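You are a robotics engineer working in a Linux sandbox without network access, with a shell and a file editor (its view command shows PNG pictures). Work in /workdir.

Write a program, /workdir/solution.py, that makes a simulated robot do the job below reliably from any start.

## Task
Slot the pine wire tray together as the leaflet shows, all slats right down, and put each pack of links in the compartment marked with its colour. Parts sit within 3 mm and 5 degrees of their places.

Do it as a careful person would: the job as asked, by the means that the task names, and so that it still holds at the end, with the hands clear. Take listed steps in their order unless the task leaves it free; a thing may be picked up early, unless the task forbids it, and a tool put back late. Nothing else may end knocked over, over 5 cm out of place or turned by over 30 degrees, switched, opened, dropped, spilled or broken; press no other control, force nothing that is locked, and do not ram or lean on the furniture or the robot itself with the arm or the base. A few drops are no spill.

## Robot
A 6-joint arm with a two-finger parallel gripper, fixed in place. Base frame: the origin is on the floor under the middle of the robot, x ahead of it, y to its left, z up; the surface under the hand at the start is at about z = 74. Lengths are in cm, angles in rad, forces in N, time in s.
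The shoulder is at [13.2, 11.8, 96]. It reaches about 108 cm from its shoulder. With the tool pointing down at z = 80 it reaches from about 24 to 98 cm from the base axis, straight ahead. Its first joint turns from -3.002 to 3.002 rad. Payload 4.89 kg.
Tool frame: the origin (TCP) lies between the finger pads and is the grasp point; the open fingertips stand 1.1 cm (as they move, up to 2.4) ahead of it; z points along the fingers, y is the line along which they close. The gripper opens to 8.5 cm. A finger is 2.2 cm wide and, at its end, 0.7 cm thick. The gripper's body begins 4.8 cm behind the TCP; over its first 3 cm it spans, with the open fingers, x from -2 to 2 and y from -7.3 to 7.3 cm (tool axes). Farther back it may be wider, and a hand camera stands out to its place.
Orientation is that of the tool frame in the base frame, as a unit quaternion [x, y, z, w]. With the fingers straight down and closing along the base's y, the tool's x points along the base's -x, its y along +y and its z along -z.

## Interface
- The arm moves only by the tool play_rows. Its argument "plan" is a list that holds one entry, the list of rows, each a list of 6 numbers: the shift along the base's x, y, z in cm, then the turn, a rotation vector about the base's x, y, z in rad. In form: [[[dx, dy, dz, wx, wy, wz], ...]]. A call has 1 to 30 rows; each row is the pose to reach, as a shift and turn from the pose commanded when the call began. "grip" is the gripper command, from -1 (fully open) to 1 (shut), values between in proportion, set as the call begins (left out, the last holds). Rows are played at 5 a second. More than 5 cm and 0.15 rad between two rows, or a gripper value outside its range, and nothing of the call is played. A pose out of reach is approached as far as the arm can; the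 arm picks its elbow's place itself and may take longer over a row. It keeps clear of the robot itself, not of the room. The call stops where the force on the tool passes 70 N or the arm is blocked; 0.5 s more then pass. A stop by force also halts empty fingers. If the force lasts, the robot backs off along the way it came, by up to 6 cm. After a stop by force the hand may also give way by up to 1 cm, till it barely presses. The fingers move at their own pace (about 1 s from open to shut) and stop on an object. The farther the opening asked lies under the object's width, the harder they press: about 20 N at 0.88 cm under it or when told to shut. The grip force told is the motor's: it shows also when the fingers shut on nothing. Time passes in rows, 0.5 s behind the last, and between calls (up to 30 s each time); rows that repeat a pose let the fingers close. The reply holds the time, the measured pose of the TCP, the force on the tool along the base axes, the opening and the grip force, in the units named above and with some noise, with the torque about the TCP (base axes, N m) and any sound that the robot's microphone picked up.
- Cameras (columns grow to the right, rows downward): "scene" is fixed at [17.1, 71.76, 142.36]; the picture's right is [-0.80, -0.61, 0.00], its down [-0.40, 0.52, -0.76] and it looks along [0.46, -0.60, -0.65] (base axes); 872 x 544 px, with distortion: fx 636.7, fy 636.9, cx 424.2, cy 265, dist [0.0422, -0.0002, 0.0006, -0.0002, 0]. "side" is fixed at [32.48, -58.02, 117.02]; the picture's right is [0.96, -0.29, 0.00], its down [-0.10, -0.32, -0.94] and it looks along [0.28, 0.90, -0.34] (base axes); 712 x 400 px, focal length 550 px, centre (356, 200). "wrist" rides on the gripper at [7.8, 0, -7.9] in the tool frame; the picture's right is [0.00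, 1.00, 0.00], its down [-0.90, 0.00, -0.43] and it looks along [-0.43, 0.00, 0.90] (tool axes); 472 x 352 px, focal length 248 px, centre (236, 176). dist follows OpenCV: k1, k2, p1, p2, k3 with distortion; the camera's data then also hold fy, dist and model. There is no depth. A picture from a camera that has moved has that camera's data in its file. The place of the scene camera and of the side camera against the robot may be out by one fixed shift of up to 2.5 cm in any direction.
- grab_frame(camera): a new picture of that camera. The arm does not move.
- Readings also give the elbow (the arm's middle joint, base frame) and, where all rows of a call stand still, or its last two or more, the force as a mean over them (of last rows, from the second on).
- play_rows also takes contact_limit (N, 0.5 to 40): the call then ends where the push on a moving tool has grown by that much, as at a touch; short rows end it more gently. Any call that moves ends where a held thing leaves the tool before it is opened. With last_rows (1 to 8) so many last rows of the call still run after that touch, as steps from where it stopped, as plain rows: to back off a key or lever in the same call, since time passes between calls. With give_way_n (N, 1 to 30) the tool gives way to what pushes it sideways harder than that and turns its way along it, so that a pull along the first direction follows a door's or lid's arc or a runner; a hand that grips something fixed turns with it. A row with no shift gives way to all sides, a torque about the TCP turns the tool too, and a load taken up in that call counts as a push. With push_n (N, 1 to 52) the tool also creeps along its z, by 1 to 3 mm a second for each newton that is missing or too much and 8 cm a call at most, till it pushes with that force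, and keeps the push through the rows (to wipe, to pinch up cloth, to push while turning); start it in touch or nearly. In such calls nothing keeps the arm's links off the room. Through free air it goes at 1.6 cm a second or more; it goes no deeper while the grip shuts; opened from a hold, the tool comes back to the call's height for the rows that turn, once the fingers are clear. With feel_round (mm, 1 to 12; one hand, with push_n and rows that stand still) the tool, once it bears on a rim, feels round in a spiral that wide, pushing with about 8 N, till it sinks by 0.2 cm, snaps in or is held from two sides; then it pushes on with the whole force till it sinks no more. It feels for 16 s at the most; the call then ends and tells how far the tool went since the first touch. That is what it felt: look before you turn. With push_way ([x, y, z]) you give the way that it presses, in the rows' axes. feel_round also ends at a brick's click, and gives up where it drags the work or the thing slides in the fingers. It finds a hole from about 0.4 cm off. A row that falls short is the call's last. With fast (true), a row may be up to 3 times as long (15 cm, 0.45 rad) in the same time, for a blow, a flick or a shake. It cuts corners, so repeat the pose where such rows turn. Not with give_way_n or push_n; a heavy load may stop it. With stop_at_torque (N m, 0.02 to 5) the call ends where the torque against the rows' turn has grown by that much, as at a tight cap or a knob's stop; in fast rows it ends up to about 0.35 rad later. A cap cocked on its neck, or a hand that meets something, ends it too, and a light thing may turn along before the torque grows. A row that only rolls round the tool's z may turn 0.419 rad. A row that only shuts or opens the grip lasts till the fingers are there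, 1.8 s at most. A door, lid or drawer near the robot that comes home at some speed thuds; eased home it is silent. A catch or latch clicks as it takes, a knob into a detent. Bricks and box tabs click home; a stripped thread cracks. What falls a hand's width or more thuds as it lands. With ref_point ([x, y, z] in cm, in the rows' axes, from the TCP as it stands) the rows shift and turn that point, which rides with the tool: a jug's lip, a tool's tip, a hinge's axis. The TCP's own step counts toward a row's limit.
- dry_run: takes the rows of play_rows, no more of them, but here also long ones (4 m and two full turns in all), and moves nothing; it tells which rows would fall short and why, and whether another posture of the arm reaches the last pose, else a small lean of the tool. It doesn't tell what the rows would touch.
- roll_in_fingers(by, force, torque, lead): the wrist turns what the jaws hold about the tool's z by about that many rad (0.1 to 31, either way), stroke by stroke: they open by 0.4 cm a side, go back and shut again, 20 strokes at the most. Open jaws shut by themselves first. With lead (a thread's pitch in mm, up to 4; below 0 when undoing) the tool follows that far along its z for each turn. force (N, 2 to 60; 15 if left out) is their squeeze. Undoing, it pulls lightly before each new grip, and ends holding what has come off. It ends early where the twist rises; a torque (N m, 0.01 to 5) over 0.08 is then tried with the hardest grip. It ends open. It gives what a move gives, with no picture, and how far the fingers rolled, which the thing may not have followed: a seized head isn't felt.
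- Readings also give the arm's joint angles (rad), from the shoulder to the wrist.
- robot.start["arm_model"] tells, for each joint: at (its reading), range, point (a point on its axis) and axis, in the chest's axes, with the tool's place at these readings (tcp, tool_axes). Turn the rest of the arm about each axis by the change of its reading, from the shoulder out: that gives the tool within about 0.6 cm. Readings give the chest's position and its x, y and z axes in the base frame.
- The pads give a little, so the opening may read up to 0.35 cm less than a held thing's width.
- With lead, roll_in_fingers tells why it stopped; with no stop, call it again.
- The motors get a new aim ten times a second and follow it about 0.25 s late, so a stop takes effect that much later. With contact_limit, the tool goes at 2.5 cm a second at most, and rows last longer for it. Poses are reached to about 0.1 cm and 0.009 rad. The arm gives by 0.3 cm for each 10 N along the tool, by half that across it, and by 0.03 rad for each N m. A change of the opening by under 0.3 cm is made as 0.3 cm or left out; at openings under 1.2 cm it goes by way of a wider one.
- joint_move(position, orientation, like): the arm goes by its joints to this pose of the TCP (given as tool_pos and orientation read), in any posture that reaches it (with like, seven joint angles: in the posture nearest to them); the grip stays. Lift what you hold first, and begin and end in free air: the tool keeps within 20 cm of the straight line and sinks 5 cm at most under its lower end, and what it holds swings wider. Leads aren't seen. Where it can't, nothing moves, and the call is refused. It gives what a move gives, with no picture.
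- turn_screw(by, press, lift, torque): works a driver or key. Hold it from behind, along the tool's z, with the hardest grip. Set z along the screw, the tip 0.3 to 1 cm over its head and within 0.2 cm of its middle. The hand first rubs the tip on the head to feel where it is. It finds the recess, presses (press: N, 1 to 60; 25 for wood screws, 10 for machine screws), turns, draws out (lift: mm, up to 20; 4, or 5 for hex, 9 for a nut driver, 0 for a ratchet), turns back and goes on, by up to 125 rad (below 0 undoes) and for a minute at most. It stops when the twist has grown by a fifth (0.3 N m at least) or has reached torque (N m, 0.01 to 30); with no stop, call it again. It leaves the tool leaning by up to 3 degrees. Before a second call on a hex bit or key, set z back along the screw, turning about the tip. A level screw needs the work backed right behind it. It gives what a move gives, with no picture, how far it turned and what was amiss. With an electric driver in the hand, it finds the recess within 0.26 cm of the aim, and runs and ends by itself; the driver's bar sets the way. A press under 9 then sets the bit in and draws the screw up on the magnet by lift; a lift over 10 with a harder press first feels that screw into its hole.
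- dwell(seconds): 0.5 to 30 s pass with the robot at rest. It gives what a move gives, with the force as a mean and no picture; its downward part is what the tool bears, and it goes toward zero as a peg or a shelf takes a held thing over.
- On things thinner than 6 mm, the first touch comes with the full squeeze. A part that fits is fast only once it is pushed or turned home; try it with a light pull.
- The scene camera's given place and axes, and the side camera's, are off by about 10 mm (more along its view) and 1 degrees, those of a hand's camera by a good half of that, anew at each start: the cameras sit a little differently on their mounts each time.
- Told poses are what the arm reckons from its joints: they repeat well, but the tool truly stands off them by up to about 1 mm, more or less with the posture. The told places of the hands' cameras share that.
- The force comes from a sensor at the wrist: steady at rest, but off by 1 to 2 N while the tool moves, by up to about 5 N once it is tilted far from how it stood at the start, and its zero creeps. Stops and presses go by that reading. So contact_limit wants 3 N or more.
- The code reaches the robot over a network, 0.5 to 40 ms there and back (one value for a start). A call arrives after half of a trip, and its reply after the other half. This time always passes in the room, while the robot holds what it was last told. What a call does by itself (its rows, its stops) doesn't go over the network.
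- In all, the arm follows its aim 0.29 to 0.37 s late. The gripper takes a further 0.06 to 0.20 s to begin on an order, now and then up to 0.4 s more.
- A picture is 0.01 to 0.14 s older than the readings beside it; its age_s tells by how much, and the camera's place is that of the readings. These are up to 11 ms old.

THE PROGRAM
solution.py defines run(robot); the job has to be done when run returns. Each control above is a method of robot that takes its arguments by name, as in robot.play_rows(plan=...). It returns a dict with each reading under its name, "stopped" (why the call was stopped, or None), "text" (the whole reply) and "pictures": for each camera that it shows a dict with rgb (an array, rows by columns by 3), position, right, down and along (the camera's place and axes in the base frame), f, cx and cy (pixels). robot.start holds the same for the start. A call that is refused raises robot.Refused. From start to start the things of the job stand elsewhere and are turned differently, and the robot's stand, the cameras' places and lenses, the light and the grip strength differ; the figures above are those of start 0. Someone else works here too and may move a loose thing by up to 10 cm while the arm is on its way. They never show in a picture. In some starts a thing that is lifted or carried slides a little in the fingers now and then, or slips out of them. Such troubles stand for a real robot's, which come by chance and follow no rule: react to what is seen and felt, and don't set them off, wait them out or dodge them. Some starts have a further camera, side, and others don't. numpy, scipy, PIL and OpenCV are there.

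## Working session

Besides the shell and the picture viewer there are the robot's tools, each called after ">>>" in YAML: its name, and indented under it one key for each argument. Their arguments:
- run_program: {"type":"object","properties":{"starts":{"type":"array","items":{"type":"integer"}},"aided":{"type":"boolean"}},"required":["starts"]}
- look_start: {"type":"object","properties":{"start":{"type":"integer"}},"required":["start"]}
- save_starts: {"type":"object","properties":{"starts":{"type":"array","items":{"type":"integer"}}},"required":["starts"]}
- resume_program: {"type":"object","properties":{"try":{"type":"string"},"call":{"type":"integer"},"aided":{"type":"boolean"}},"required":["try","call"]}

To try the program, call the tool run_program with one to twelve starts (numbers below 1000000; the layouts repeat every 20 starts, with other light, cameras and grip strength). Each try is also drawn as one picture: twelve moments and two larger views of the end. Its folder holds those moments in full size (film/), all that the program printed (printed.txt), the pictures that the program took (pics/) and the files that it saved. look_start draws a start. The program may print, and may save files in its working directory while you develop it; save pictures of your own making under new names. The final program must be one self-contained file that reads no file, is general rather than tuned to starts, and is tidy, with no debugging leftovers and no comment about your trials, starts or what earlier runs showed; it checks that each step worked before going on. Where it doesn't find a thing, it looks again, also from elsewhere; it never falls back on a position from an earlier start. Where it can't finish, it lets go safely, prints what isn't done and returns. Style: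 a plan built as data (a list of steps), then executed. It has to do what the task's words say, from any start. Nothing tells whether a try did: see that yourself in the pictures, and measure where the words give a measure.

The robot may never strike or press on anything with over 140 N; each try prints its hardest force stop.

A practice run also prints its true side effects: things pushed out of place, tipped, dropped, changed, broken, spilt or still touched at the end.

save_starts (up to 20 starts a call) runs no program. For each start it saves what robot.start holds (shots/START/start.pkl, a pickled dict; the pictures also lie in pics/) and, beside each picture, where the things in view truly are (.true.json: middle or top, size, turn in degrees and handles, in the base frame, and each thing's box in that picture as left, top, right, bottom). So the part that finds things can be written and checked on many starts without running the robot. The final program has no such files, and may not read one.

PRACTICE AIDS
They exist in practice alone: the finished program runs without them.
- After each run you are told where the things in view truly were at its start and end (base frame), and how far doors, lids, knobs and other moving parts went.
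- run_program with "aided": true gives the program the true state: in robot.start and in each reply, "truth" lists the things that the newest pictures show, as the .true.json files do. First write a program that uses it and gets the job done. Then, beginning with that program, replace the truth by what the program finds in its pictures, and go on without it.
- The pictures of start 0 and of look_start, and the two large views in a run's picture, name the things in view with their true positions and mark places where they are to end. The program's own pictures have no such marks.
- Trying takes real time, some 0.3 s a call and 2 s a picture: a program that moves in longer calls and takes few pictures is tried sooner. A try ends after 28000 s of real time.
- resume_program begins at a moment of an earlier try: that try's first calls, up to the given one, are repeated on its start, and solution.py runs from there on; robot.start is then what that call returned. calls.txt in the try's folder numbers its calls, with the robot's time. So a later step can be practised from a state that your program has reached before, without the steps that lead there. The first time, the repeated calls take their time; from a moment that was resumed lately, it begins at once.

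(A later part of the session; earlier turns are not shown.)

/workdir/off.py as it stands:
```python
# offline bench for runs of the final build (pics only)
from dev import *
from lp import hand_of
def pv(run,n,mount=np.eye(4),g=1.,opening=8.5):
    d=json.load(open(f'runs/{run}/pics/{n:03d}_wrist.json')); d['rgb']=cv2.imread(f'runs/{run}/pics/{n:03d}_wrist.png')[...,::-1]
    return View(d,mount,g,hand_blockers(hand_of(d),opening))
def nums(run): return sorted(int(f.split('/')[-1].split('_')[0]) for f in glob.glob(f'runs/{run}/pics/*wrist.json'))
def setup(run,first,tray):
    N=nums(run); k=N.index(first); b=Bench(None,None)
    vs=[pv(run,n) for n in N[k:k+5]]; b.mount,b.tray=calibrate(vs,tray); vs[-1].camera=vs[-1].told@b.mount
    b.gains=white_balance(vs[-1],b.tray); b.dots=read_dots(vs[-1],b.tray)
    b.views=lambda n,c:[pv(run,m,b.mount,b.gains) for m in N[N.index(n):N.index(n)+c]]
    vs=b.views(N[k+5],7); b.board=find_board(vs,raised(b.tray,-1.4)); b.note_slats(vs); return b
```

>>> run_program:
  starts: [1808,1817,1836,1843,1861,1886,1899,1912,1927,1944,1955,1970]

```text
start 1808: the program ran to its end; ended at 788 s after 416 calls; force stops 0; side effects: none; picture: runs/046_start1808/film.png
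truly, at the start (base frame, cm): long notched slat middle [84.5, 46.0, 77.9], turned 0.0 degrees; long notched slat middle [84.5, 50.5, 77.9], turned 0.0 degrees; long notched slat middle [84.5, 55.0, 77.9], turned 0.0 degrees; short notched slat middle [84.5, 8.0, 77.5], turned -90.0 degrees; short notched slat middle [84.5, 4.0, 77.5], turned -90.0 degrees; short notched slat middle [84.5, 0.0, 77.5], turned -90.0 degrees; short notched slat middle [84.5, -4.0, 77.5], turned -90.0 degrees; red link pack middle [72.5, 23.5, 76.1], turned 0.0 degrees; blue link pack middle [70.5, 41.1, 76.1], turned 75.0 degrees; black link pack middle [72.5, 28.5, 76.1], turned 0.0 degrees; green link pack middle [72.5, 13.5, 76.1], turned 0.0 degrees; white link pack middle [72.5, 33.5, 76.1], turned 0.0 degrees; yellow link pack middle [65.1, 20.3, 75.1], turned -106.0 degrees
truly, at the end (base frame, cm): long notched slat middle [95.6, 26.0, 78.5], turned 90.0 degrees; long notched slat middle [88.1, 26.0, 78.5], turned 90.0 degrees; long notched slat middle [80.5, 26.0, 78.5], turned -90.0 degrees; short notched slat middle [88.1, 37.4, 78.9], turned -90.0 degrees; short notched slat middle [88.1, 14.6, 78.9], turned -90.0 degrees; short notched slat middle [88.1, 29.8, 78.9], turned -90.0 degrees; short notched slat middle [88.1, 22.2, 78.9], turned -90.0 degrees; red link pack middle [91.9, 33.6, 77.5], turned 89.0 degrees; blue link pack middle [91.9, 26.0, 77.5], turned 90.0 degrees; black link pack middle [92.0, 18.4, 77.5], turned -90.0 degrees; green link pack middle [84.5, 33.6, 77.5], turned -90.0 degrees; white link pack middle [84.4, 26.0, 77.5], turned -90.0 degrees; yellow link pack middle [84.4, 18.5, 77.5], turned -90.0 degrees; tray kit board middle [84.5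, 26.0, 75.3], turned -90.0 degrees; grooved pine floor middle [88.0, 26.0, 75.7], turned -90.0 degrees
The tray is slotted together and stocked.

start 1817: the program ran to its end; ended at 1002 s after 535 calls; force stops 0; side effects: none; picture: runs/046_start1817/film.png
truly, at the start (base frame, cm): long notched slat middle [64.5, 36.0, 77.9], turned 0.0 degrees; long notched slat middle [64.5, 40.5, 77.9], turned 0.0 degrees; long notched slat middle [64.5, 45.0, 77.9], turned 0.0 degrees; short notched slat middle [64.5, -2.0, 77.5], turned -90.0 degrees; short notched slat middle [64.5, -6.0, 77.5], turned -90.0 degrees; short notched slat middle [64.5, -10.0, 77.5], turned -90.0 degrees; short notched slat middle [64.5, -14.0, 77.5], turned -90.0 degrees; red link pack middle [52.5, 13.5, 76.1], turned 0.0 degrees; blue link pack middle [52.5, 28.5, 76.1], turned 0.0 degrees; black link pack middle [45.8, 21.9, 75.1], turned 110.0 degrees; green link pack middle [52.5, 3.5, 76.1], turned 0.0 degrees; white link pack middle [52.5, 23.5, 76.1], turned 0.0 degrees; yellow link pack middle [52.5, 8.5, 76.1], turned 0.0 degrees
truly, at the end (base frame, cm): long notched slat middle [60.4, 16.1, 78.5], turned 90.0 degrees; long notched slat middle [75.7, 16.1, 78.5], turned -90.0 degrees; long notched slat middle [68.1, 16.1, 78.5], turned -90.0 degrees; short notched slat middle [68.1, 27.5, 78.9], turned -90.0 degrees; short notched slat middle [68.1, 4.7, 78.9], turned -90.0 degrees; short notched slat middle [68.1, 19.9, 78.9], turned -90.0 degrees; short notched slat middle [68.1, 12.3, 78.9], turned -90.0 degrees; red link pack middle [71.9, 23.6, 77.5], turned -89.0 degrees; blue link pack middle [71.9, 16.1, 77.5], turned -89.0 degrees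; black link pack middle [71.8, 8.5, 77.5], turned -90.0 degrees; green link pack middle [64.2, 23.7, 77.5], turned -89.0 degrees; white link pack middle [64.2, 16.1, 77.5], turned -89.0 degrees; yellow link pack middle [64.3, 8.5, 77.5], turned -89.0 degrees; tray kit board middle [64.5, 16.0, 75.3], turned -90.0 degrees; grooved pine floor middle [68.0, 16.1, 75.7], turned -90.0 degrees
slot in the far long slat: a move was cut short (stopped in row 4: the held thing left the tool; the commanded pose is now the measured one)
put its pack in the far right compartment: a move was cut short (stopped in row 2: the held thing left the tool; the commanded pose is now the measured one)
The tray is slotted together and stocked.

start 1836: the program ran to its end; ended at 1338 s after 649 calls; force stops 0; side effects: none; picture: runs/046_start1836/film.png
truly, at the start (base frame, cm): long notched slat middle [84.5, 41.0, 77.9], turned 0.0 degrees; long notched slat middle [84.5, 45.5, 77.9], turned 0.0 degrees; long notched slat middle [84.5, 50.0, 77.9], turned 0.0 degrees; short notched slat middle [84.5, 3.0, 77.5], turned -90.0 degrees; short notched slat middle [84.5, -1.0, 77.5], turned -90.0 degrees; short notched slat middle [84.5, -5.0, 77.5], turned -90.0 degrees; short notched slat middle [84.5, -9.0, 77.5], turned -90.0 degrees; red link pack middle [72.5, 18.5, 76.1], turned 0.0 degrees; blue link pack middle [68.1, 33.0, 76.1], turned -177.0 degrees; black link pack middle [72.5, 23.5, 76.1], turned 0.0 degrees; green link pack middle [72.5, 8.5, 76.1], turned 0.0 degrees; white link pack middle [72.5, 28.5, 76.1], turned 0.0 degrees; yellow link pack middle [66.8, 13.3, 75.8], turned -25.0 degrees
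truly, at the end (base frame, cm): long notched slat middle [95.7, 21.1, 78.5], turned 90.0 degrees; long notched slat middle [88.0, 21.1, 78.5], turned 90.0 degrees; long notched slat middle [80.5, 21.1, 78.5], turned -90.0 degrees; short notched slat middle [88.0, 32.5, 78.9], turned -90.0 degrees; short notched slat middle [88.1, 9.7, 78.9], turned -90.0 degrees; short notched slat middle [88.0, 24.9, 78.9], turned -90.0 degrees; short notched slat middle [88.0, 17.3, 78.9], turned -90.0 degrees; red link pack middle [91.7, 28.8, 77.5], turned 91.0 degrees; blue link pack middle [91.7, 21.1, 77.5], turned -90.0 degrees; black link pack middle [91.9, 13.5, 77.5], turned -90.0 degrees; green link pack middle [84.4, 28.7, 77.5], turned -89.0 degrees; white link pack middle [84.4, 21.1, 77.5], turned -89.0 degrees; yellow link pack middle [84.2, 13.5, 77.5], turned -90.0 degrees; tray kit board middle [84.5, 21.0, 75.3], turned -90.0 degrees; grooved pine floor middle [88.0, 21.1, 75.7], turned -90.0 degrees
slot in the far long slat: a move was cut short (stopped in row 22: the held thing left the tool; the commanded pose is now the measured one)
slot in the right inner short slat: a move was cut short (stopped in row 12: the held thing left the tool; the commanded pose is now the measured one)
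slot in the right inner short slat: the fingers did not close on it as they should
The tray is slotted together and stocked.

start 1843: the program ran to its end; ended at 798 s after 428 calls; force stops 0; side effects: none; picture: runs/046_start1843/film.png
truly, at the start (base frame, cm): long notched slat middle [69.5, 41.0, 77.9], turned 0.0 degrees; long notched slat middle [69.5, 45.5, 77.9], turned 0.0 degrees; long notched slat middle [69.5, 50.0, 77.9], turned 0.0 degrees; short notched slat middle [69.5, 3.0, 77.5], turned -90.0 degrees; short notched slat middle [69.5, -1.0, 77.5], turned -90.0 degrees; short notched slat middle [69.5, -5.0, 77.5], turned -90.0 degrees; short notched slat middle [69.5, -9.0, 77.5], turned -90.0 degrees; red link pack middle [57.5, 18.5, 76.1], turned 0.0 degrees; blue link pack middle [51.4, 33.9, 75.7], turned 154.0 degrees; black link pack middle [57.5, 23.5, 76.1], turned 0.0 degrees; green link pack middle [57.5, 8.5, 76.1], turned 0.0 degrees; white link pack middle [57.5, 28.5, 76.1], turned 0.0 degrees; yellow link pack middle [57.5, 13.5, 76.1], turned 0.0 degrees; tray kit board middle [69.5, 21.0, 75.3], turned -90.0 degrees; grooved pine floor middle [73.0, 21.0, 75.7], turned -90.0 degrees
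truly, at the end (base frame, cm): long notched slat middle [80.6, 21.0, 78.5], turned -90.0 degrees; long notched slat middle [73.0, 21.0, 78.5], turned 90.0 degrees; long notched slat middle [65.5, 21.0, 78.5], turned 90.0 degrees; short notched slat middle [73.0, 32.4, 78.9], turned -90.0 degrees; short notched slat middle [73.0, 9.5, 78.9], turned -90.0 degrees; short notched slat middle [73.0, 24.7, 78.9], turned -90.0 degrees; short notched slat middle [73.0, 17.1, 78.9], turned -90.0 degrees; red link pack middle [76.9, 28.5, 77.5], turned 90.0 degrees; blue link pack middle [76.9, 21.0, 77.5], turned 90.0 degrees; black link pack middle [76.9, 13.3, 77.5], turned -90.0 degrees; green link pack middle [69.3, 28.6, 77.5], turned -90.0 degrees; white link pack middle [69.4, 21.0, 77.5], turned -90.0 degrees; yellow link pack middle [69.3, 13.3, 77.5], turned -90.0 degrees; tray kit board middle [69.5, 21.0, 75.3], turned -90.0 degrees; grooved pine floor middle [73.0, 21.0, 75.7], turned -90.0 degrees
The tray is slotted together and stocked.

start 1861: the program ran to its end; ended at 891 s after 462 calls; force stops 0; side effects: none; picture: runs/046_start1861/film.png
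truly, at the start (base frame, cm): long notched slat middle [69.5, 41.0, 77.9], turned 0.0 degrees; long notched slat middle [69.5, 45.5, 77.9], turned 0.0 degrees; long notched slat middle [69.5, 50.0, 77.9], turned 0.0 degrees; short notched slat middle [69.5, 3.0, 77.5], turned -90.0 degrees; short notched slat middle [69.5, -1.0, 77.5], turned -90.0 degrees; short notched slat middle [69.5, -5.0, 77.5], turned -90.0 degrees; short notched slat middle [69.5, -9.0, 77.5], turned -90.0 degrees; red link pack middle [57.5, 18.5, 76.1], turned 0.0 degrees; blue link pack middle [53.1, 34.8, 76.1], turned 55.0 degrees; black link pack middle [51.3, 22.0, 75.1], turned 83.0 degrees; green link pack middle [57.5, 8.5, 76.1], turned 0.0 degrees; white link pack middle [57.5, 28.5, 76.1], turned 0.0 degrees; yellow link pack middle [57.5, 13.5, 76.1], turned 0.0 degrees
truly, at the end (base frame, cm): long notched slat middle [80.9, 21.3, 78.5], turned -89.0 degrees; long notched slat middle [73.3, 21.3, 78.5], turned -89.0 degrees; long notched slat middle [65.7, 21.2, 78.5], turned -89.0 degrees; short notched slat middle [73.2, 32.6, 78.9], turned -89.0 degrees; short notched slat middle [73.4, 9.9, 78.9], turned -89.0 degrees; short notched slat middle [73.3, 25.1, 78.9], turned -89.0 degrees; short notched slat middle [73.4, 17.5, 78.9], turned -89.0 degrees; red link pack middle [77.2, 28.9, 77.5], turned -89.0 degrees; blue link pack middle [77.2, 21.4, 77.5], turned 91.0 degrees; black link pack middle [77.4, 13.7, 77.5], turned 91.0 degrees; green link pack middle [69.5, 28.8, 77.5], turned -89.0 degrees; white link pack middle [69.5, 21.3, 77.5], turned -89.0 degrees; yellow link pack middle [69.7, 13.7, 77.5], turned -89.0 degrees; tray kit board middle [69.5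, 21.0, 75.3], turned -90.0 degrees; grooved pine floor middle [73.3, 21.2, 75.7], turned -89.0 degrees
put its pack in the far right compartment: the black pack is not where it was
The tray is slotted together and stocked.

start 1886: the program ran to its end; ended at 883 s after 458 calls; force stops 0; side effects: none; picture: runs/046_start1886/film.png
truly, at the start (base frame, cm): long notched slat middle [69.5, 31.0, 77.9], turned 0.0 degrees; long notched slat middle [69.5, 35.5, 77.9], turned 0.0 degrees; long notched slat middle [69.5, 40.0, 77.9], turned 0.0 degrees; short notched slat middle [69.5, -7.0, 77.5], turned -90.0 degrees; short notched slat middle [69.5, -11.0, 77.5], turned -90.0 degrees; short notched slat middle [69.5, -15.0, 77.5], turned -90.0 degrees; short notched slat middle [69.5, -19.0, 77.5], turned -90.0 degrees; red link pack middle [57.5, 8.5, 76.1], turned 0.0 degrees; blue link pack middle [56.3, 27.0, 76.1], turned 13.0 degrees; black link pack middle [50.4, 11.1, 75.1], turned -90.0 degrees; green link pack middle [50.7, -1.0, 75.1], turned -71.0 degrees; white link pack middle [50.7, 18.3, 75.6], turned 3.0 degrees; yellow link pack middle [57.5, 3.5, 76.1], turned 0.0 degrees; tray kit board middle [69.5, 11.0, 75.3], turned -90.0 degrees; grooved pine floor middle [73.0, 11.0, 75.7], turned -90.0 degrees
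truly, at the end (base frame, cm): long notched slat middle [80.7, 11.0, 78.5], turned 90.0 degrees; long notched slat middle [73.1, 11.0, 78.5], turned 90.0 degrees; long notched slat middle [65.5, 11.0, 78.5], turned 90.0 degrees; short notched slat middle [73.1, 22.4, 78.9], turned -90.0 degrees; short notched slat middle [73.1, -0.4, 78.9], turned -90.0 degrees; short notched slat middle [73.1, 14.8, 78.9], turned -90.0 degrees; short notched slat middle [73.1, 7.2, 78.9], turned -90.0 degrees; red link pack middle [77.0, 18.5, 77.5], turned 89.0 degrees; blue link pack middle [77.0, 11.0, 77.5], turned 90.0 degrees; black link pack middle [76.9, 3.3, 77.5], turned -90.0 degrees; green link pack middle [69.4, 18.6, 77.5], turned 90.0 degrees; white link pack middle [69.3, 11.0, 77.5], turned 90.0 degrees; yellow link pack middle [69.4, 3.4, 77.5], turned -90.0 degrees; tray kit board middle [69.5, 11.0, 75.3], turned -90.0 degrees; grooved pine floor middle [73.0, 11.0, 75.7], turned -90.0 degrees
The tray is slotted together and stocked.

start 1899: the program ran to its end; ended at 1010 s after 538 calls; force stops 0; side effects: none; picture: runs/046_start1899/film.png
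truly, at the start (base frame, cm): long notched slat middle [64.5, 36.0, 77.9], turned 0.0 degrees; long notched slat middle [64.5, 40.5, 77.9], turned 0.0 degrees; long notched slat middle [64.5, 45.0, 77.9], turned 0.0 degrees; short notched slat middle [64.5, -2.0, 77.5], turned -90.0 degrees; short notched slat middle [64.5, -6.0, 77.5], turned -90.0 degrees; short notched slat middle [64.5, -10.0, 77.5], turned -90.0 degrees; short notched slat middle [64.5, -14.0, 77.5], turned -90.0 degrees; red link pack middle [52.5, 13.5, 76.1], turned 0.0 degrees; blue link pack middle [51.2, 28.0, 76.1], turned 107.0 degrees; black link pack middle [46.8, 19.3, 75.8], turned -143.0 degrees; green link pack middle [52.7, 2.5, 76.1], turned -12.0 degrees; white link pack middle [45.0, 26.4, 75.1], turned 80.0 degrees; yellow link pack middle [52.5, 8.5, 76.1], turned 0.0 degrees
truly, at the end (base frame, cm): long notched slat middle [75.8, 16.0, 78.5], turned 90.0 degrees; long notched slat middle [68.2, 16.0, 78.5], turned -90.0 degrees; long notched slat middle [60.6, 16.0, 78.5], turned -90.0 degrees; short notched slat middle [68.1, 27.4, 78.9], turned -90.0 degrees; short notched slat middle [68.2, 4.6, 78.9], turned -90.0 degrees; short notched slat middle [68.2, 19.8, 78.9], turned -90.0 degrees; short notched slat middle [68.2, 12.2, 78.9], turned -90.0 degrees; red link pack middle [71.9, 23.7, 77.5], turned 90.0 degrees; blue link pack middle [71.9, 16.0, 77.5], turned 91.0 degrees; black link pack middle [72.0, 8.5, 77.5], turned -90.0 degrees; green link pack middle [64.4, 23.6, 77.5], turned -90.0 degrees; white link pack middle [64.4, 15.9, 77.5], turned 90.0 degrees; yellow link pack middle [64.4, 8.5, 77.5], turned -90.0 degrees; tray kit board middle [64.5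, 16.0, 75.3], turned -90.0 degrees; grooved pine floor middle [68.2, 16.1, 75.7], turned -90.0 degrees
find the kit: the floor plate was not felt where it was seen
find the kit: the board was not found
find the kit: the board was not found
put its pack in the near left compartment: the green pack has moved
The tray is slotted together and stocked.

start 1912: the program ran to its end; ended at 1478 s after 698 calls; force stops 0; side effects: none; picture: runs/046_start1912/film.png
truly, at the start (base frame, cm): long notched slat middle [79.5, 41.0, 77.9], turned 0.0 degrees; long notched slat middle [79.5, 45.5, 77.9], turned 0.0 degrees; long notched slat middle [79.5, 50.0, 77.9], turned 0.0 degrees; short notched slat middle [79.5, 3.0, 77.5], turned -90.0 degrees; short notched slat middle [79.5, -1.0, 77.5], turned -90.0 degrees; short notched slat middle [79.5, -5.0, 77.5], turned -90.0 degrees; short notched slat middle [79.5, -9.0, 77.5], turned -90.0 degrees; red link pack middle [67.5, 18.5, 76.1], turned 0.0 degrees; blue link pack middle [61.2, 35.2, 75.1], turned 100.0 degrees; black link pack middle [61.0, 25.0, 75.1], turned -84.0 degrees; green link pack middle [67.5, 8.5, 76.1], turned 0.0 degrees; white link pack middle [67.5, 28.5, 76.1], turned 0.0 degrees; yellow link pack middle [67.5, 13.5, 76.1], turned 0.0 degrees
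truly, at the end (base frame, cm): long notched slat middle [90.7, 21.0, 78.5], turned 90.0 degrees; long notched slat middle [83.1, 21.0, 78.5], turned -90.0 degrees; long notched slat middle [75.5, 21.1, 78.5], turned 90.0 degrees; short notched slat middle [83.1, 32.4, 78.9], turned -90.0 degrees; short notched slat middle [83.1, 9.7, 78.9], turned -90.0 degrees; short notched slat middle [83.1, 24.8, 78.9], turned -90.0 degrees; short notched slat middle [83.1, 17.2, 78.9], turned -90.0 degrees; red link pack middle [86.9, 28.6, 77.5], turned 90.0 degrees; blue link pack middle [86.9, 21.0, 77.5], turned -91.0 degrees; black link pack middle [86.9, 13.5, 77.5], turned -90.0 degrees; green link pack middle [79.2, 28.6, 77.5], turned 90.0 degrees; white link pack middle [79.4, 21.0, 77.5], turned -90.0 degrees; yellow link pack middle [79.3, 13.5, 77.5], turned -90.0 degrees; tray kit board middle [79.5, 21.0, 75.3], turned -90.0 degrees; grooved pine floor middle [83.1, 21.0, 75.7], turned -90.0 degrees; wire tray leaflet middle [107.7, 7.4, 87.3], turned -89.0 degrees
slot in the far long slat: a move was cut short (stopped in row 9: the held thing left the tool; the commanded pose is now the measured one)
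slot in the far long slat: a move was cut short (stopped in row 5: the held thing left the tool; the commanded pose is now the measured one)
slot in the far long slat: the long slat is not right down
put its pack in the far right compartment: a move was cut short (stopped in row 5: the held thing left the tool; the commanded pose is now the measured one)
The tray is slotted together and stocked.

start 1927: the program ran to its end; ended at 899 s after 484 calls; force stops 0; side effects: none; picture: runs/046_start1927/film.png
truly, at the start (base frame, cm): long notched slat middle [69.5, 46.0, 77.9], turned 0.0 degrees; long notched slat middle [69.5, 50.5, 77.9], turned 0.0 degrees; long notched slat middle [69.5, 55.0, 77.9], turned 0.0 degrees; short notched slat middle [69.5, 8.0, 77.5], turned -90.0 degrees; short notched slat middle [69.5, 4.0, 77.5], turned -90.0 degrees; short notched slat middle [69.5, 0.0, 77.5], turned -90.0 degrees; short notched slat middle [69.5, -4.0, 77.5], turned -90.0 degrees; red link pack middle [57.5, 23.5, 76.1], turned 0.0 degrees; blue link pack middle [51.4, 40.5, 75.7], turned -151.0 degrees; black link pack middle [57.5, 28.5, 76.1], turned 0.0 degrees; green link pack middle [52.3, 14.0, 75.9], turned -163.0 degrees; white link pack middle [57.5, 33.5, 76.1], turned 0.0 degrees; yellow link pack middle [50.0, 20.1, 75.1], turned 89.0 degrees; white face plate middle [79.0, -44.5, 75.7], turned -90.0 degrees
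truly, at the end (base frame, cm): long notched slat middle [80.6, 26.1, 78.5], turned 90.0 degrees; long notched slat middle [73.1, 26.1, 78.5], turned -90.0 degrees; long notched slat middle [65.4, 26.1, 78.5], turned 90.0 degrees; short notched slat middle [73.0, 37.5, 78.9], turned -90.0 degrees; short notched slat middle [73.0, 14.7, 78.9], turned -90.0 degrees; short notched slat middle [73.0, 29.9, 78.9], turned -90.0 degrees; short notched slat middle [73.0, 22.3, 78.9], turned -90.0 degrees; red link pack middle [76.9, 33.7, 77.5], turned 90.0 degrees; blue link pack middle [76.8, 26.1, 77.5], turned 90.0 degrees; black link pack middle [76.9, 18.5, 77.5], turned 90.0 degrees; green link pack middle [69.3, 33.7, 77.5], turned 90.0 degrees; white link pack middle [69.2, 26.0, 77.5], turned 90.0 degrees; yellow link pack middle [69.3, 18.5, 77.5], turned 90.0 degrees; tray kit board middle [69.5, 26.0, 75.3], turned -90.0 degrees; grooved pine floor middle [73.0, 26.1, 75.7], turned -90.0 degrees
put its pack in the near middle compartment: the white pack has moved
The tray is slotted together and stocked.

start 1944: the program ran to its end; ended at 822 s after 430 calls; force stops 0; side effects: none; picture: runs/046_start1944/film.png
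truly, at the start (base frame, cm): long notched slat middle [69.5, 41.0, 77.9], turned 0.0 degrees; long notched slat middle [69.5, 45.5, 77.9], turned 0.0 degrees; long notched slat middle [69.5, 50.0, 77.9], turned 0.0 degrees; short notched slat middle [69.5, 3.0, 77.5], turned -90.0 degrees; short notched slat middle [69.5, -1.0, 77.5], turned -90.0 degrees; short notched slat middle [69.5, -5.0, 77.5], turned -90.0 degrees; short notched slat middle [69.5, -9.0, 77.5], turned -90.0 degrees; red link pack middle [57.5, 18.5, 76.1], turned 0.0 degrees; blue link pack middle [57.5, 33.5, 76.1], turned 0.0 degrees; black link pack middle [50.5, 26.4, 75.1], turned -86.0 degrees; green link pack middle [57.5, 8.5, 76.1], turned 0.0 degrees; white link pack middle [57.5, 28.5, 76.1], turned 0.0 degrees; yellow link pack middle [57.5, 13.5, 76.1], turned 0.0 degrees; tray kit board middle [69.5, 21.0, 75.3], turned -90.0 degrees; grooved pine floor middle [73.0, 21.0, 75.7], turned -90.0 degrees
truly, at the end (base frame, cm): long notched slat middle [80.6, 21.1, 78.5], turned -90.0 degrees; long notched slat middle [73.0, 21.1, 78.5], turned 90.0 degrees; long notched slat middle [65.4, 21.1, 78.5], turned 90.0 degrees; short notched slat middle [73.0, 32.5, 78.9], turned -90.0 degrees; short notched slat middle [73.1, 9.7, 78.9], turned -90.0 degrees; short notched slat middle [73.0, 24.9, 78.9], turned -90.0 degrees; short notched slat middle [73.0, 17.3, 78.9], turned -90.0 degrees; red link pack middle [76.9, 28.7, 77.5], turned -90.0 degrees; blue link pack middle [77.0, 21.0, 77.5], turned -90.0 degrees; black link pack middle [76.9, 13.5, 77.5], turned -89.0 degrees; green link pack middle [69.3, 28.7, 77.5], turned -90.0 degrees; white link pack middle [69.4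, 21.1, 77.5], turned -90.0 degrees; yellow link pack middle [69.3, 13.5, 77.5], turned -90.0 degrees; tray kit board middle [69.5, 21.0, 75.3], turned -90.0 degrees; grooved pine floor middle [73.0, 21.0, 75.7], turned -90.0 degrees
The tray is slotted together and stocked.

start 1955: the program ran to its end; ended at 915 s after 477 calls; force stops 0; side effects: none; picture: runs/046_start1955/film.png
truly, at the start (base frame, cm): long notched slat middle [64.5, 31.0, 77.9], turned 0.0 degrees; long notched slat middle [64.5, 35.5, 77.9], turned 0.0 degrees; long notched slat middle [64.5, 40.0, 77.9], turned 0.0 degrees; short notched slat middle [64.5, -7.0, 77.5], turned -90.0 degrees; short notched slat middle [64.5, -11.0, 77.5], turned -90.0 degrees; short notched slat middle [64.5, -15.0, 77.5], turned -90.0 degrees; short notched slat middle [64.5, -19.0, 77.5], turned -90.0 degrees; red link pack middle [52.5, 8.5, 76.1], turned 0.0 degrees; blue link pack middle [46.4, 26.4, 75.7], turned 45.0 degrees; black link pack middle [52.5, 13.5, 76.1], turned 0.0 degrees; green link pack middle [52.5, -1.5, 76.1], turned 0.0 degrees; white link pack middle [45.8, 18.2, 75.1], turned 107.0 degrees; yellow link pack middle [52.5, 3.5, 76.1], turned 0.0 degrees
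truly, at the end (base frame, cm): long notched slat middle [75.6, 11.0, 78.5], turned 90.0 degrees; long notched slat middle [68.0, 11.0, 78.5], turned 90.0 degrees; long notched slat middle [60.4, 11.0, 78.5], turned -90.0 degrees; short notched slat middle [68.0, 22.4, 78.9], turned -90.0 degrees; short notched slat middle [68.1, -0.4, 78.9], turned -90.0 degrees; short notched slat middle [68.0, 14.8, 78.9], turned -90.0 degrees; short notched slat middle [68.0, 7.2, 78.9], turned -90.0 degrees; red link pack middle [71.9, 18.7, 77.5], turned -90.0 degrees; blue link pack middle [72.0, 11.0, 77.5], turned -90.0 degrees; black link pack middle [71.9, 3.4, 77.5], turned -90.0 degrees; green link pack middle [64.3, 18.6, 77.5], turned -89.0 degrees; white link pack middle [64.3, 11.1, 77.5], turned 91.0 degrees; yellow link pack middle [64.3, 3.4, 77.5], turned -90.0 degrees; tray kit board middle [64.5, 11.0, 75.3], turned -90.0 degrees; grooved pine floor middle [68.0, 11.0, 75.7], turned -90.0 degrees
slot in the left inner short slat: a move was cut short (stopped in row 5: the held thing left the tool; the commanded pose is now the measured one)
The tray is slotted together and stocked.

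start 1970: the program ran to its end; ended at 848 s after 454 calls; force stops 0; side effects: none; picture: runs/046_start1970/film.png
truly, at the start (base frame, cm): long notched slat middle [69.5, 41.0, 77.9], turned 0.0 degrees; long notched slat middle [69.5, 45.5, 77.9], turned 0.0 degrees; long notched slat middle [69.5, 50.0, 77.9], turned 0.0 degrees; short notched slat middle [69.5, 3.0, 77.5], turned -90.0 degrees; short notched slat middle [69.5, -1.0, 77.5], turned -90.0 degrees; short notched slat middle [69.5, -5.0, 77.5], turned -90.0 degrees; short notched slat middle [69.5, -9.0, 77.5], turned -90.0 degrees; red link pack middle [57.5, 18.5, 76.1], turned 0.0 degrees; blue link pack middle [50.2, 36.0, 75.1], turned -86.0 degrees; black link pack middle [57.5, 23.5, 76.1], turned 0.0 degrees; green link pack middle [56.0, 7.0, 76.1], turned -19.0 degrees; white link pack middle [53.8, 28.8, 76.1], turned -27.0 degrees; yellow link pack middle [57.5, 13.5, 76.1], turned 0.0 degrees; tray kit board middle [69.5, 21.0, 75.3], turned -90.0 degrees; grooved pine floor middle [73.0, 21.0, 75.7], turned -90.0 degrees
truly, at the end (base frame, cm): long notched slat middle [80.7, 21.0, 78.5], turned 90.0 degrees; long notched slat middle [73.1, 21.0, 78.5], turned -90.0 degrees; long notched slat middle [65.5, 21.1, 78.5], turned -90.0 degrees; short notched slat middle [73.1, 32.4, 78.9], turned -90.0 degrees; short notched slat middle [73.1, 9.6, 78.9], turned -90.0 degrees; short notched slat middle [73.1, 24.8, 78.9], turned -90.0 degrees; short notched slat middle [73.1, 17.2, 78.9], turned -90.0 degrees; red link pack middle [76.9, 28.6, 77.5], turned 90.0 degrees; blue link pack middle [77.0, 21.1, 77.5], turned -90.0 degrees; black link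 pack middle [77.0, 13.5, 77.5], turned 90.0 degrees; green link pack middle [69.4, 28.7, 77.5], turned -90.0 degrees; white link pack middle [69.3, 21.1, 77.5], turned -90.0 degrees; yellow link pack middle [69.3, 13.5, 77.5], turned 90.0 degrees; tray kit board middle [69.5, 21.0, 75.3], turned -90.0 degrees; grooved pine floor middle [73.0, 21.0, 75.7], turned -90.0 degrees
slot in the right inner short slat: the short slat has slid in the fingers
The tray is slotted together and stocked.
```

```bash
cd /workdir && cat t29.py; echo ------; cat t25.py; echo -----; ls runs/046_start1899 runs/046_start1899/pics | head -40; sed -n 1,45p runs/046_start1899/calls.txt | cut -c1-220
```

```text
from off import *
D=pickle.load(open('P37.pkl','rb'))
for run,r in D.items():
    b=Bench(None,None); b.tray,b.board,b.dots=r['tray'],r['board'],r['dots']; b.seated=[Slat(*s) for s in SEATS_]
    b.packs={c:b.tray@pack_seat(d) for c,d in b.dots.items()}
    vs={c:pv(run,r['inplace'][c][0],r['mount'],r['gains']) for c in b.dots if r['inplace'][c]}; V=list(vs.values())
    b.track_tray(V); E=b.tray_edges(); n=len(plate_edges())
    P,a=fit_edges(V,E[:n],b.tray,FLAT,(4,2),b.things()); S,a2=fit_edges(V,E[n:],b.tray,FLAT,(4,2),b.things())
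    off=[(fit_pack([v],c,b.packs[c],LYING,b.tray_solids())[0]-P@pack_seat(b.dots[c]))[0,3] for c,v in vs.items()]
    print(run[9:],'slats-plate',(S-P)[:2,3],'both-plate',(b.tray-P)[:2,3],round(a,2),round(a2,2),'pack x',np.array(off))
print(list(vs))
------
# collect close views of packs from final-build runs
from off import *
out={}
for d in sorted(glob.glob('runs/037_start*')):
    run=d[5:]; lay=int(run.split('start')[1])%20
    T={}
    for f in glob.glob(f'shots/{lay}/pics/*.true.json'):
        j=json.load(open(f)); j=j if isinstance(j,list) else j.get('things',j)
        for t in j: T[t['name']]=t
    L=[t for f in glob.glob(f'shots/{lay}/pics/*scene.true.json') for t in (lambda j:j if isinstance(j,list) else j.get('things',j))(json.load(open(f))) if 'long' in t['name']]
    bx=L[0]['centre'][0]; by=min(t['centre'][1] for t in L)-20
    N=nums(run); H={n:hand_of(json.load(open(f'{d}/pics/{n:03d}_wrist.json'))) for n in N}
    k=next(i for i,n in enumerate(N) if abs(coords(H[n])[3]+90*DEG)<.1)-1
    try: b=setup(run,N[k],pose(bx+3.5,by,76.4))
    except Exception as e: print(run,'fail',e); continue
    rec=dict(mount=b.mount,gains=b.gains,tray=b.tray,board=b.board,dots=b.dots,survey=N[k+5:k+12],packs={},close={},inplace={})
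    for c in b.dots:
        t=T[c+' link pack']; P=pose(*t['centre'],t['yaw']*DEG); rec['packs'][c]=P
        for a,a2 in zip(N[k+12:],N[k+13:]):
            u,v=(carried(inv(P),H[n][:3,3]) for n in (a,a2))
            if norm(abs(u)-(6,5,12))<2.2 and norm(abs(v)-(6,5,12))<2.2 and u[1]*v[1]<0: rec['close'][c]=(a,a2,N[N.index(a2)+1]); break
        S=b.tray@pack_seat(b.dots[c])
        rec['inplace'][c]=[n for n in N[-6:] if norm(abs(carried(inv(S),H[n][:3,3]))-(7,0,11))<1.5 and carried(inv(H[n]),S[:3,3])[0]<0]
    out[run]=rec; print(run[4:],len(rec['close']),sum(map(len,rec['inplace'].values())),end='; ',flush=True)
pickle.dump(out,open('P37.pkl','wb'))
-----
runs/046_start1899:
calls.txt
film
film.png
pics
printed.txt
solution.py

runs/046_start1899/pics:
000_scene.json
000_scene.png
000_side.json
000_side.png
000_wrist.json
000_wrist.png
001_scene.json
001_scene.png
003_wrist.json
003_wrist.png
012_scene.json
012_scene.png
014_wrist.json
014_wrist.png
023_wrist.json
023_wrist.png
026_wrist.json
026_wrist.png
030_wrist.json
030_wrist.png
032_wrist.json
032_wrist.png
035_wrist.json
035_wrist.png
037_wrist.json
037_wrist.png
039_wrist.json
039_wrist.png
042_wrist.json
042_wrist.png
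044_wrist.json
1 0.0 s grab_frame
2 3.3 s play_rows
3 3.3 s grab_frame
4 5.3 s play_rows
5 8.4 s play_rows
6 13.5 s play_rows
7 14.5 s play_rows
8 15.8 s play_rows
9 17.3 s play_rows
10 17.3 s grab_frame
11 19.4 s play_rows
12 19.4 s grab_frame
13 21.5 s play_rows
14 24.7 s play_rows
15 29.7 s play_rows
16 31.0 s play_rows
17 32.3 s play_rows
18 33.9 s play_rows
19 33.9 s grab_frame
20 37.6 s play_rows
21 37.6 s grab_frame
22 42.9 s play_rows
23 44.7 s play_rows
24 44.7 s grab_frame
25 46.4 s play_rows
26 46.4 s grab_frame
27 50.1 s play_rows
28 50.1 s grab_frame
29 52.2 s play_rows
30 52.2 s grab_frame
31 53.9 s play_rows
32 53.9 s grab_frame
33 56.2 s play_rows
34 56.2 s grab_frame
35 58.2 s play_rows
36 58.2 s grab_frame
37 60.3 s play_rows
38 60.3 s grab_frame
39 62.5 s play_rows
40 62.5 s grab_frame
41 64.4 s play_rows
42 64.4 s grab_frame
43 65.2 s grab_frame
44 67.7 s play_rows
45 67.7 s grab_frame
```

View /workdir/runs/046_start1861/film.png

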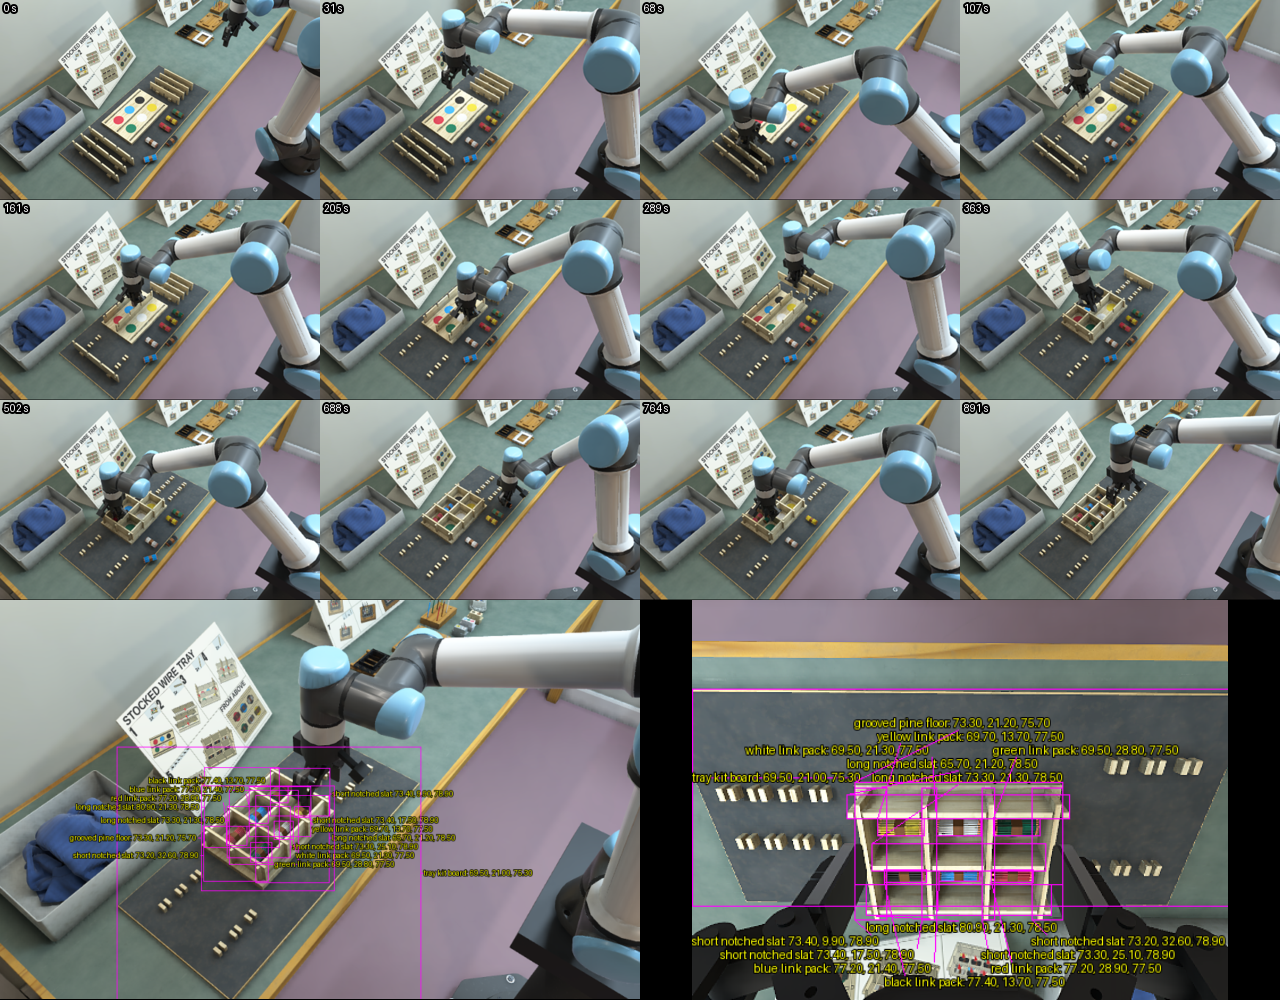

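```bash
cd /workdir && cat src/a_geom.py src/b_arm.py
```

```text
"""Slot the pine wire tray together and stock it with the six packs of links.

Lengths are in cm, angles in rad and forces in N.  A pose is a 4 x 4 matrix in the base frame.
A slat or pack has its origin in its middle, x along its length and z up.  The tray has its
origin in the middle of the floor plate's top and y along the grooves.  The hand has its origin
at the TCP, y along the closing line and z from the fingertips towards the wrist.
"""
from collections import namedtuple
from contextlib import suppress
from functools import cache, cached_property
from itertools import islice, product

import cv2
import numpy as np
from numpy.linalg import inv, norm
from scipy.ndimage import gaussian_filter, gaussian_filter1d, map_coordinates
from scipy.optimize import least_squares
from scipy.spatial.transform import Rotation
from scipy.stats.qmc import Halton

DEG = np.pi / 180

# ---------------------------------------------------------------------------------- the kit

TABLE_HEIGHT = 74.0                     # as told; a first guess for the measured height
BOARD = (33.0, 70.0, 1.0)
PLATE = (18.4, 26.6, 1.4)
DOTS = list(product((-3.8, 3.8), (-7.6, 0.0, 7.6)))
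DOT_RADIUS = 2.4
WALL_HEIGHT = 5.0                       # top of a seated slat over the plate
SLAT_THICKNESS = 0.6
NOTCH_MOUTH = 1.04
HOLDER = (1.8, 2.3, 1.6)
PACK = PACK_LENGTH, PACK_WIDTH, PACK_HEIGHT = 5.8, 2.6, 2.25    # a hexagonal bundle on a flat
UPENDED_PACK = (PACK_WIDTH, PACK_WIDTH, PACK_LENGTH)
LINK_ROWS = 0.33                        # spacing of the rows of links in a pack

# notches, holders, grips and press are places along a slat; notch_side is 1 for notches in its top
# edge and -1 for its bottom edge; travel is how far it slots in.  One that has slid in the fingers
# by more than most_slide is taken anew: held off its middle, a slat tips as it slides.
SlatKind = namedtuple('SlatKind', 'name count size notches notch_side holders grips press travel most_slide')
LONG = SlatKind('long slat', count=3, size=(25.4, SLAT_THICKNESS, 5.8), notches=(-11.4, -3.8, 3.8, 11.4),
                notch_side=1, holders=(-8, 8), grips=(0, -1.5), press=0, travel=0.8, most_slide=1.2)
SHORT = SlatKind('short slat', count=4, size=(17.8, SLAT_THICKNESS, 5.0), notches=(-7.6, 0, 7.6),
                 notch_side=-1, holders=(-3.8, 3.8), grips=(-1.85, -3.3), press=3.8, travel=5.0, most_slide=0.35)


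# --------------------------------------------------------------------------------- geometry

def pose(x=0.0, y=0.0, z=0.0, yaw=0.0, pitch=0.0, roll=0.0):
    matrix = np.eye(4)
    matrix[:3, :3] = Rotation.from_euler('ZYX', (yaw, pitch, roll)).as_matrix()
    matrix[:3, 3] = x, y, z
    return matrix


def coords(matrix):
    """The inverse of pose(): x, y, z, yaw, pitch and roll."""
    return np.r_[matrix[:3, 3], Rotation.from_matrix(matrix[:3, :3]).as_euler('ZYX')]


def raised(matrix, by):
    return pose(z=by) @ matrix


def at_height(matrix, z):
    return raised(matrix, z - matrix[2, 3])


def carried(matrix, points):
    return np.asarray(points) @ matrix[:3, :3].T + matrix[:3, 3]


def unit(vectors):
    return vectors / (norm(vectors, axis=-1, keepdims=True) + 1e-12)


def spread(low, high, gap):
    return np.linspace(low, high, int(np.ceil((high - low) / gap)) + 1)


HALF_TURN = pose(yaw=np.pi)


class Solid(namedtuple('Solid', 'pose normals halves')):
    """A convex body: all that lies between some pairs of parallel faces."""

    def distance(self, points):
        """How far the points lie outside (a lower bound); negative inside."""
        return (abs(carried(inv(self.pose), points) @ self.normals.T) - self.halves).max(-1)

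    @property
    def top(self):
        """The height of a box's highest corner."""
        return self.pose[2, 3] + abs(self.pose[2, :3]) @ self.halves

    def lies_under(self, points):
        return self.distance(points * (1, 1, 0) + (0, 0, self.pose[2, 3])) < 0

    def grown(self, margin):
        return self._replace(halves=self.halves + margin)

    def hides(self, eye, points):
        """Whether the body stands between the eye and each point."""
        back = inv(self.pose)
        start = carried(back, eye) @ self.normals.T
        run = carried(back, points) @ self.normals.T - start + 1e-9
        ends = np.array([(-self.halves - start) / run, (self.halves - start) / run])
        enter, leave = ends.min(0).max(-1), ends.max(0).min(-1)
        return (enter < leave) & (leave > 0) & ((1 - enter) * norm(points - eye, axis=-1) > 0.4)


def box(middle, size):
    return Solid(middle, np.eye(3), np.array(size) / 2)


def pack_solid(middle):
    normals = [(1, 0, 0)] + [(0, np.sin(a), np.cos(a)) for a in (-60 * DEG, 0, 60 * DEG)]
    return Solid(middle, np.array(normals), np.array([PACK_LENGTH] + 3 * [PACK_HEIGHT]) / 2)


def corners(size):
    return np.array(list(product((-0.5, 0.5), repeat=3))) * size


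def box_points(low, high, gap):
    """Points all over the faces of a box."""
    points = np.array(list(product(*(spread(a, b, gap) for a, b in zip(low, high)))))
    return points[(np.isclose(points, low) | np.isclose(points, high)).any(1)]


def solid_points(size, gap):
    return box_points(-np.array(size) / 2, np.array(size) / 2, gap)


def clearance(points, solids):
    return min(solid.distance(points).min() for solid in solids)


# ------------------------------------------------------------------------- the hand and arm

FULLY_OPEN = 8.5
DOWN = [0, 0, -1]
MOST_YAW = 135 * DEG                    # keeps the last joint inside its range
MOST_TILT = 50 * DEG
LEAST_STRETCH, MOST_STRETCH = 0.2, 0.985    # of the arm's full length
PLAY = np.repeat((0.08, 0.007), 3)      # how far the joints' play lets the hand stand off its aim
TOOL_IN_HAND = Rotation.from_quat([0, 1, 0, 0])


class Setback(Exception):
    """A part of a step did not work; the step may be tried again."""


def grip_for(opening):
    return 1 - 2 * float(opening) / FULLY_OPEN


def tip_depth(opening):
    """How far the fingertips stand ahead of the TCP; they swing forward as they close."""
    return np.sqrt(5.75 ** 2 - (opening / 2 - 0.57) ** 2) - 3.3


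@cache
def hand_points(opening):
    """Points over the fingertips, fingers, knuckles, palm and camera."""
    pad, tip = opening / 2, -tip_depth(opening)
    half = np.concatenate([box_points((-1.1, pad, tip), (1.1, pad + 0.75, tip + 0.6), 0.4),
                           box_points((-1.1, pad, tip + 0.6), (1.1, pad + 1.4, tip + 4.05), 0.5),
                           box_points((-1.35, pad, tip + 4.05), (1.35, pad + 3.2, 4.8), 0.55),
                           box_points((-2, 0, 4.8), (2, 7.3, 7.8), 1),
                           box_points((-10.5, 0, 7), (-6, 2.2, 10), 1)])
    return np.concatenate([half, half * (1, -1, 1)])


def hand_blockers(hand, opening):
    """Boxes that cover the fingers and the palm in the pictures of the hand's camera."""
    tip = -tip_depth(opening)
    fingers = [box(hand @ pose(0, side * (opening / 2 + 0.95), tip + 2), (2.8, 1.7, 4.6)) for side in (-1, 1)]
    return fingers + [box(hand @ pose(z=tip + 7), (4.2, 16, 6))]


def hand_pose(reading):
    hand = pose(*reading['tool_pos'])
    hand[:3, :3] = (Rotation.from_quat(reading['orientation']) * TOOL_IN_HAND.inv()).as_matrix()
    return hand


class Arm:
    """Moves the hand to poses in the base frame, and knows how far it reaches."""

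    def __init__(self, robot):
        self.robot = robot
        self.reading = robot.start
        self.aim = self.hand
        model = robot.start['arm_model']
        joints, axis = np.array(model['point']), np.array(model['axis'][1])
        self.foot = joints[0] + robot.start['chest position']
        self.length = sum(norm(np.cross(joints[b] - joints[a], axis)) for a, b in ((1, 3), (3, 4)))
        self.sideways = (joints[5] - joints[0]) @ axis
        self.wrist_length = abs((joints[6] - joints[5]) @ model['axis'][5])
        self.tool_length = abs((model['tcp'] - joints[5]) @ model['axis'][6])

    @property
    def hand(self):
        return hand_pose(self.reading)

    @property
    def opening(self):
        return self.reading['grip_width']

    def stretch(self, hand):
        """The share of the arm's full length that a pose of the hand takes."""
        wrist = hand[:3, 3] + self.tool_length * hand[:3, 2] - self.foot
        heading = np.arctan2(wrist[1], wrist[0]) - np.arcsin(min(self.sideways / norm(wrist[:2]), 1))
        axis = np.array([-np.sin(heading), np.cos(heading), 0])
        return norm(wrist - self.sideways * axis - self.wrist_length * unit(np.cross(axis, hand[:3, 2]))) / self.length

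    def can_take(self, hand):
        """Whether a pose keeps the wrist in its range and away from the robot itself."""
        return abs(coords(hand)[3]) < MOST_YAW and hand[2, 2] > np.cos(MOST_TILT) and self.stretch(hand) > LEAST_STRETCH

    def within_reach(self, hand):
        """The pose, drawn in towards the robot as far as the arm needs."""
        while self.stretch(hand) > MOST_STRETCH:
            hand = pose(*(0.1 * unit(self.foot[:2] - hand[:2, 3]))) @ hand
        return hand

    def rows(self, path):
        shifts = [(step - self.aim)[:3, 3] for step in path]
        turns = Rotation.from_matrix([(step @ inv(self.aim))[:3, :3] for step in path]).as_rotvec()
        return [np.c_[shifts, turns].tolist()]

    def play(self, path, **options):
        """Go through some poses, one a row.  Tells why it stopped short, if it did."""
        for first in range(0, len(path), 22):
            part = path[first:first + 22]
            try:
                self.reading = self.robot.play_rows(plan=self.rows(part), **options)
            except self.robot.Refused as refusal:
                raise Setback(f'a move was refused: {refusal}') from refusal
            if self.reading['stopped']:
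                self.aim = self.hand
                return self.reading['stopped']
            self.aim = part[-1]
        return None

    def line(self, target, pace, rest):
        """The poses straight to a target at pace cm a row, and some rows of rest there."""
        start, way = coords(self.aim), coords(target) - coords(self.aim)
        count = int(max(norm(way[:3]) / pace, abs(way[3:]).sum() / min(0.045 * pace, 0.13))) + 1
        return [pose(*(start + way * k / count)) for k in range(1, count + 1)] + rest * [target]

    def move(self, target, pace=3.0, rest=1, **options):
        """Move where nothing should be in the way."""
        stopped = self.play(self.line(target, pace, rest), **options)
        if stopped:
            raise Setback(f'a move was cut short ({stopped})')
        off = coords(self.hand) - coords(self.aim)
        if norm(off[:3]) > 3:
            self.aim = self.hand
            raise Setback('a move fell short')
        self.aim = pose(*(coords(self.hand) - np.clip(off, -PLAY, PLAY)))

    def settle(self, target):
        """Take up the joints' play till the hand stands right over a target."""
        for _ in range(2):
            off = (target - self.hand)[:2, 3]
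            if norm(off) > 0.07:
                self.play(3 * [pose(*np.clip(0.8 * off, -0.2, 0.2)) @ self.aim])

    def touch(self, target, force, pace=0.25):
        """Go towards a target, at most till the hand pushes with a force; how far short it ends."""
        back = unit((self.aim - target)[:3, 3])
        stopped = self.play(self.line(target, pace, 2), contact_limit=force)
        short = (self.hand - target)[:3, 3] @ back
        if stopped:
            self.aim = pose(*(short * back)) @ target
        return short

    def lower(self, by, force, pace=0.25):
        """Go straight down by touch; the height that the hand gets to."""
        self.touch(raised(self.aim, -by), force, pace)
        return self.hand[2, 3]

    def wiggle(self, way, force):
        """Go out along a way, as far out against it and back, while pushing down with a force."""
        shares = np.interp(range(1, 19), (0, 3, 4, 11, 12, 16), (0, 1, 1, -1, -1, 0))
        self.play([pose(*(share * way)) @ self.aim for share in shares], push_n=force, push_way=DOWN)
        self.aim = at_height(self.aim, self.hand[2, 3])

    def grip(self, opening):
        self.play(5 * [self.aim], grip=grip_for(opening))
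```

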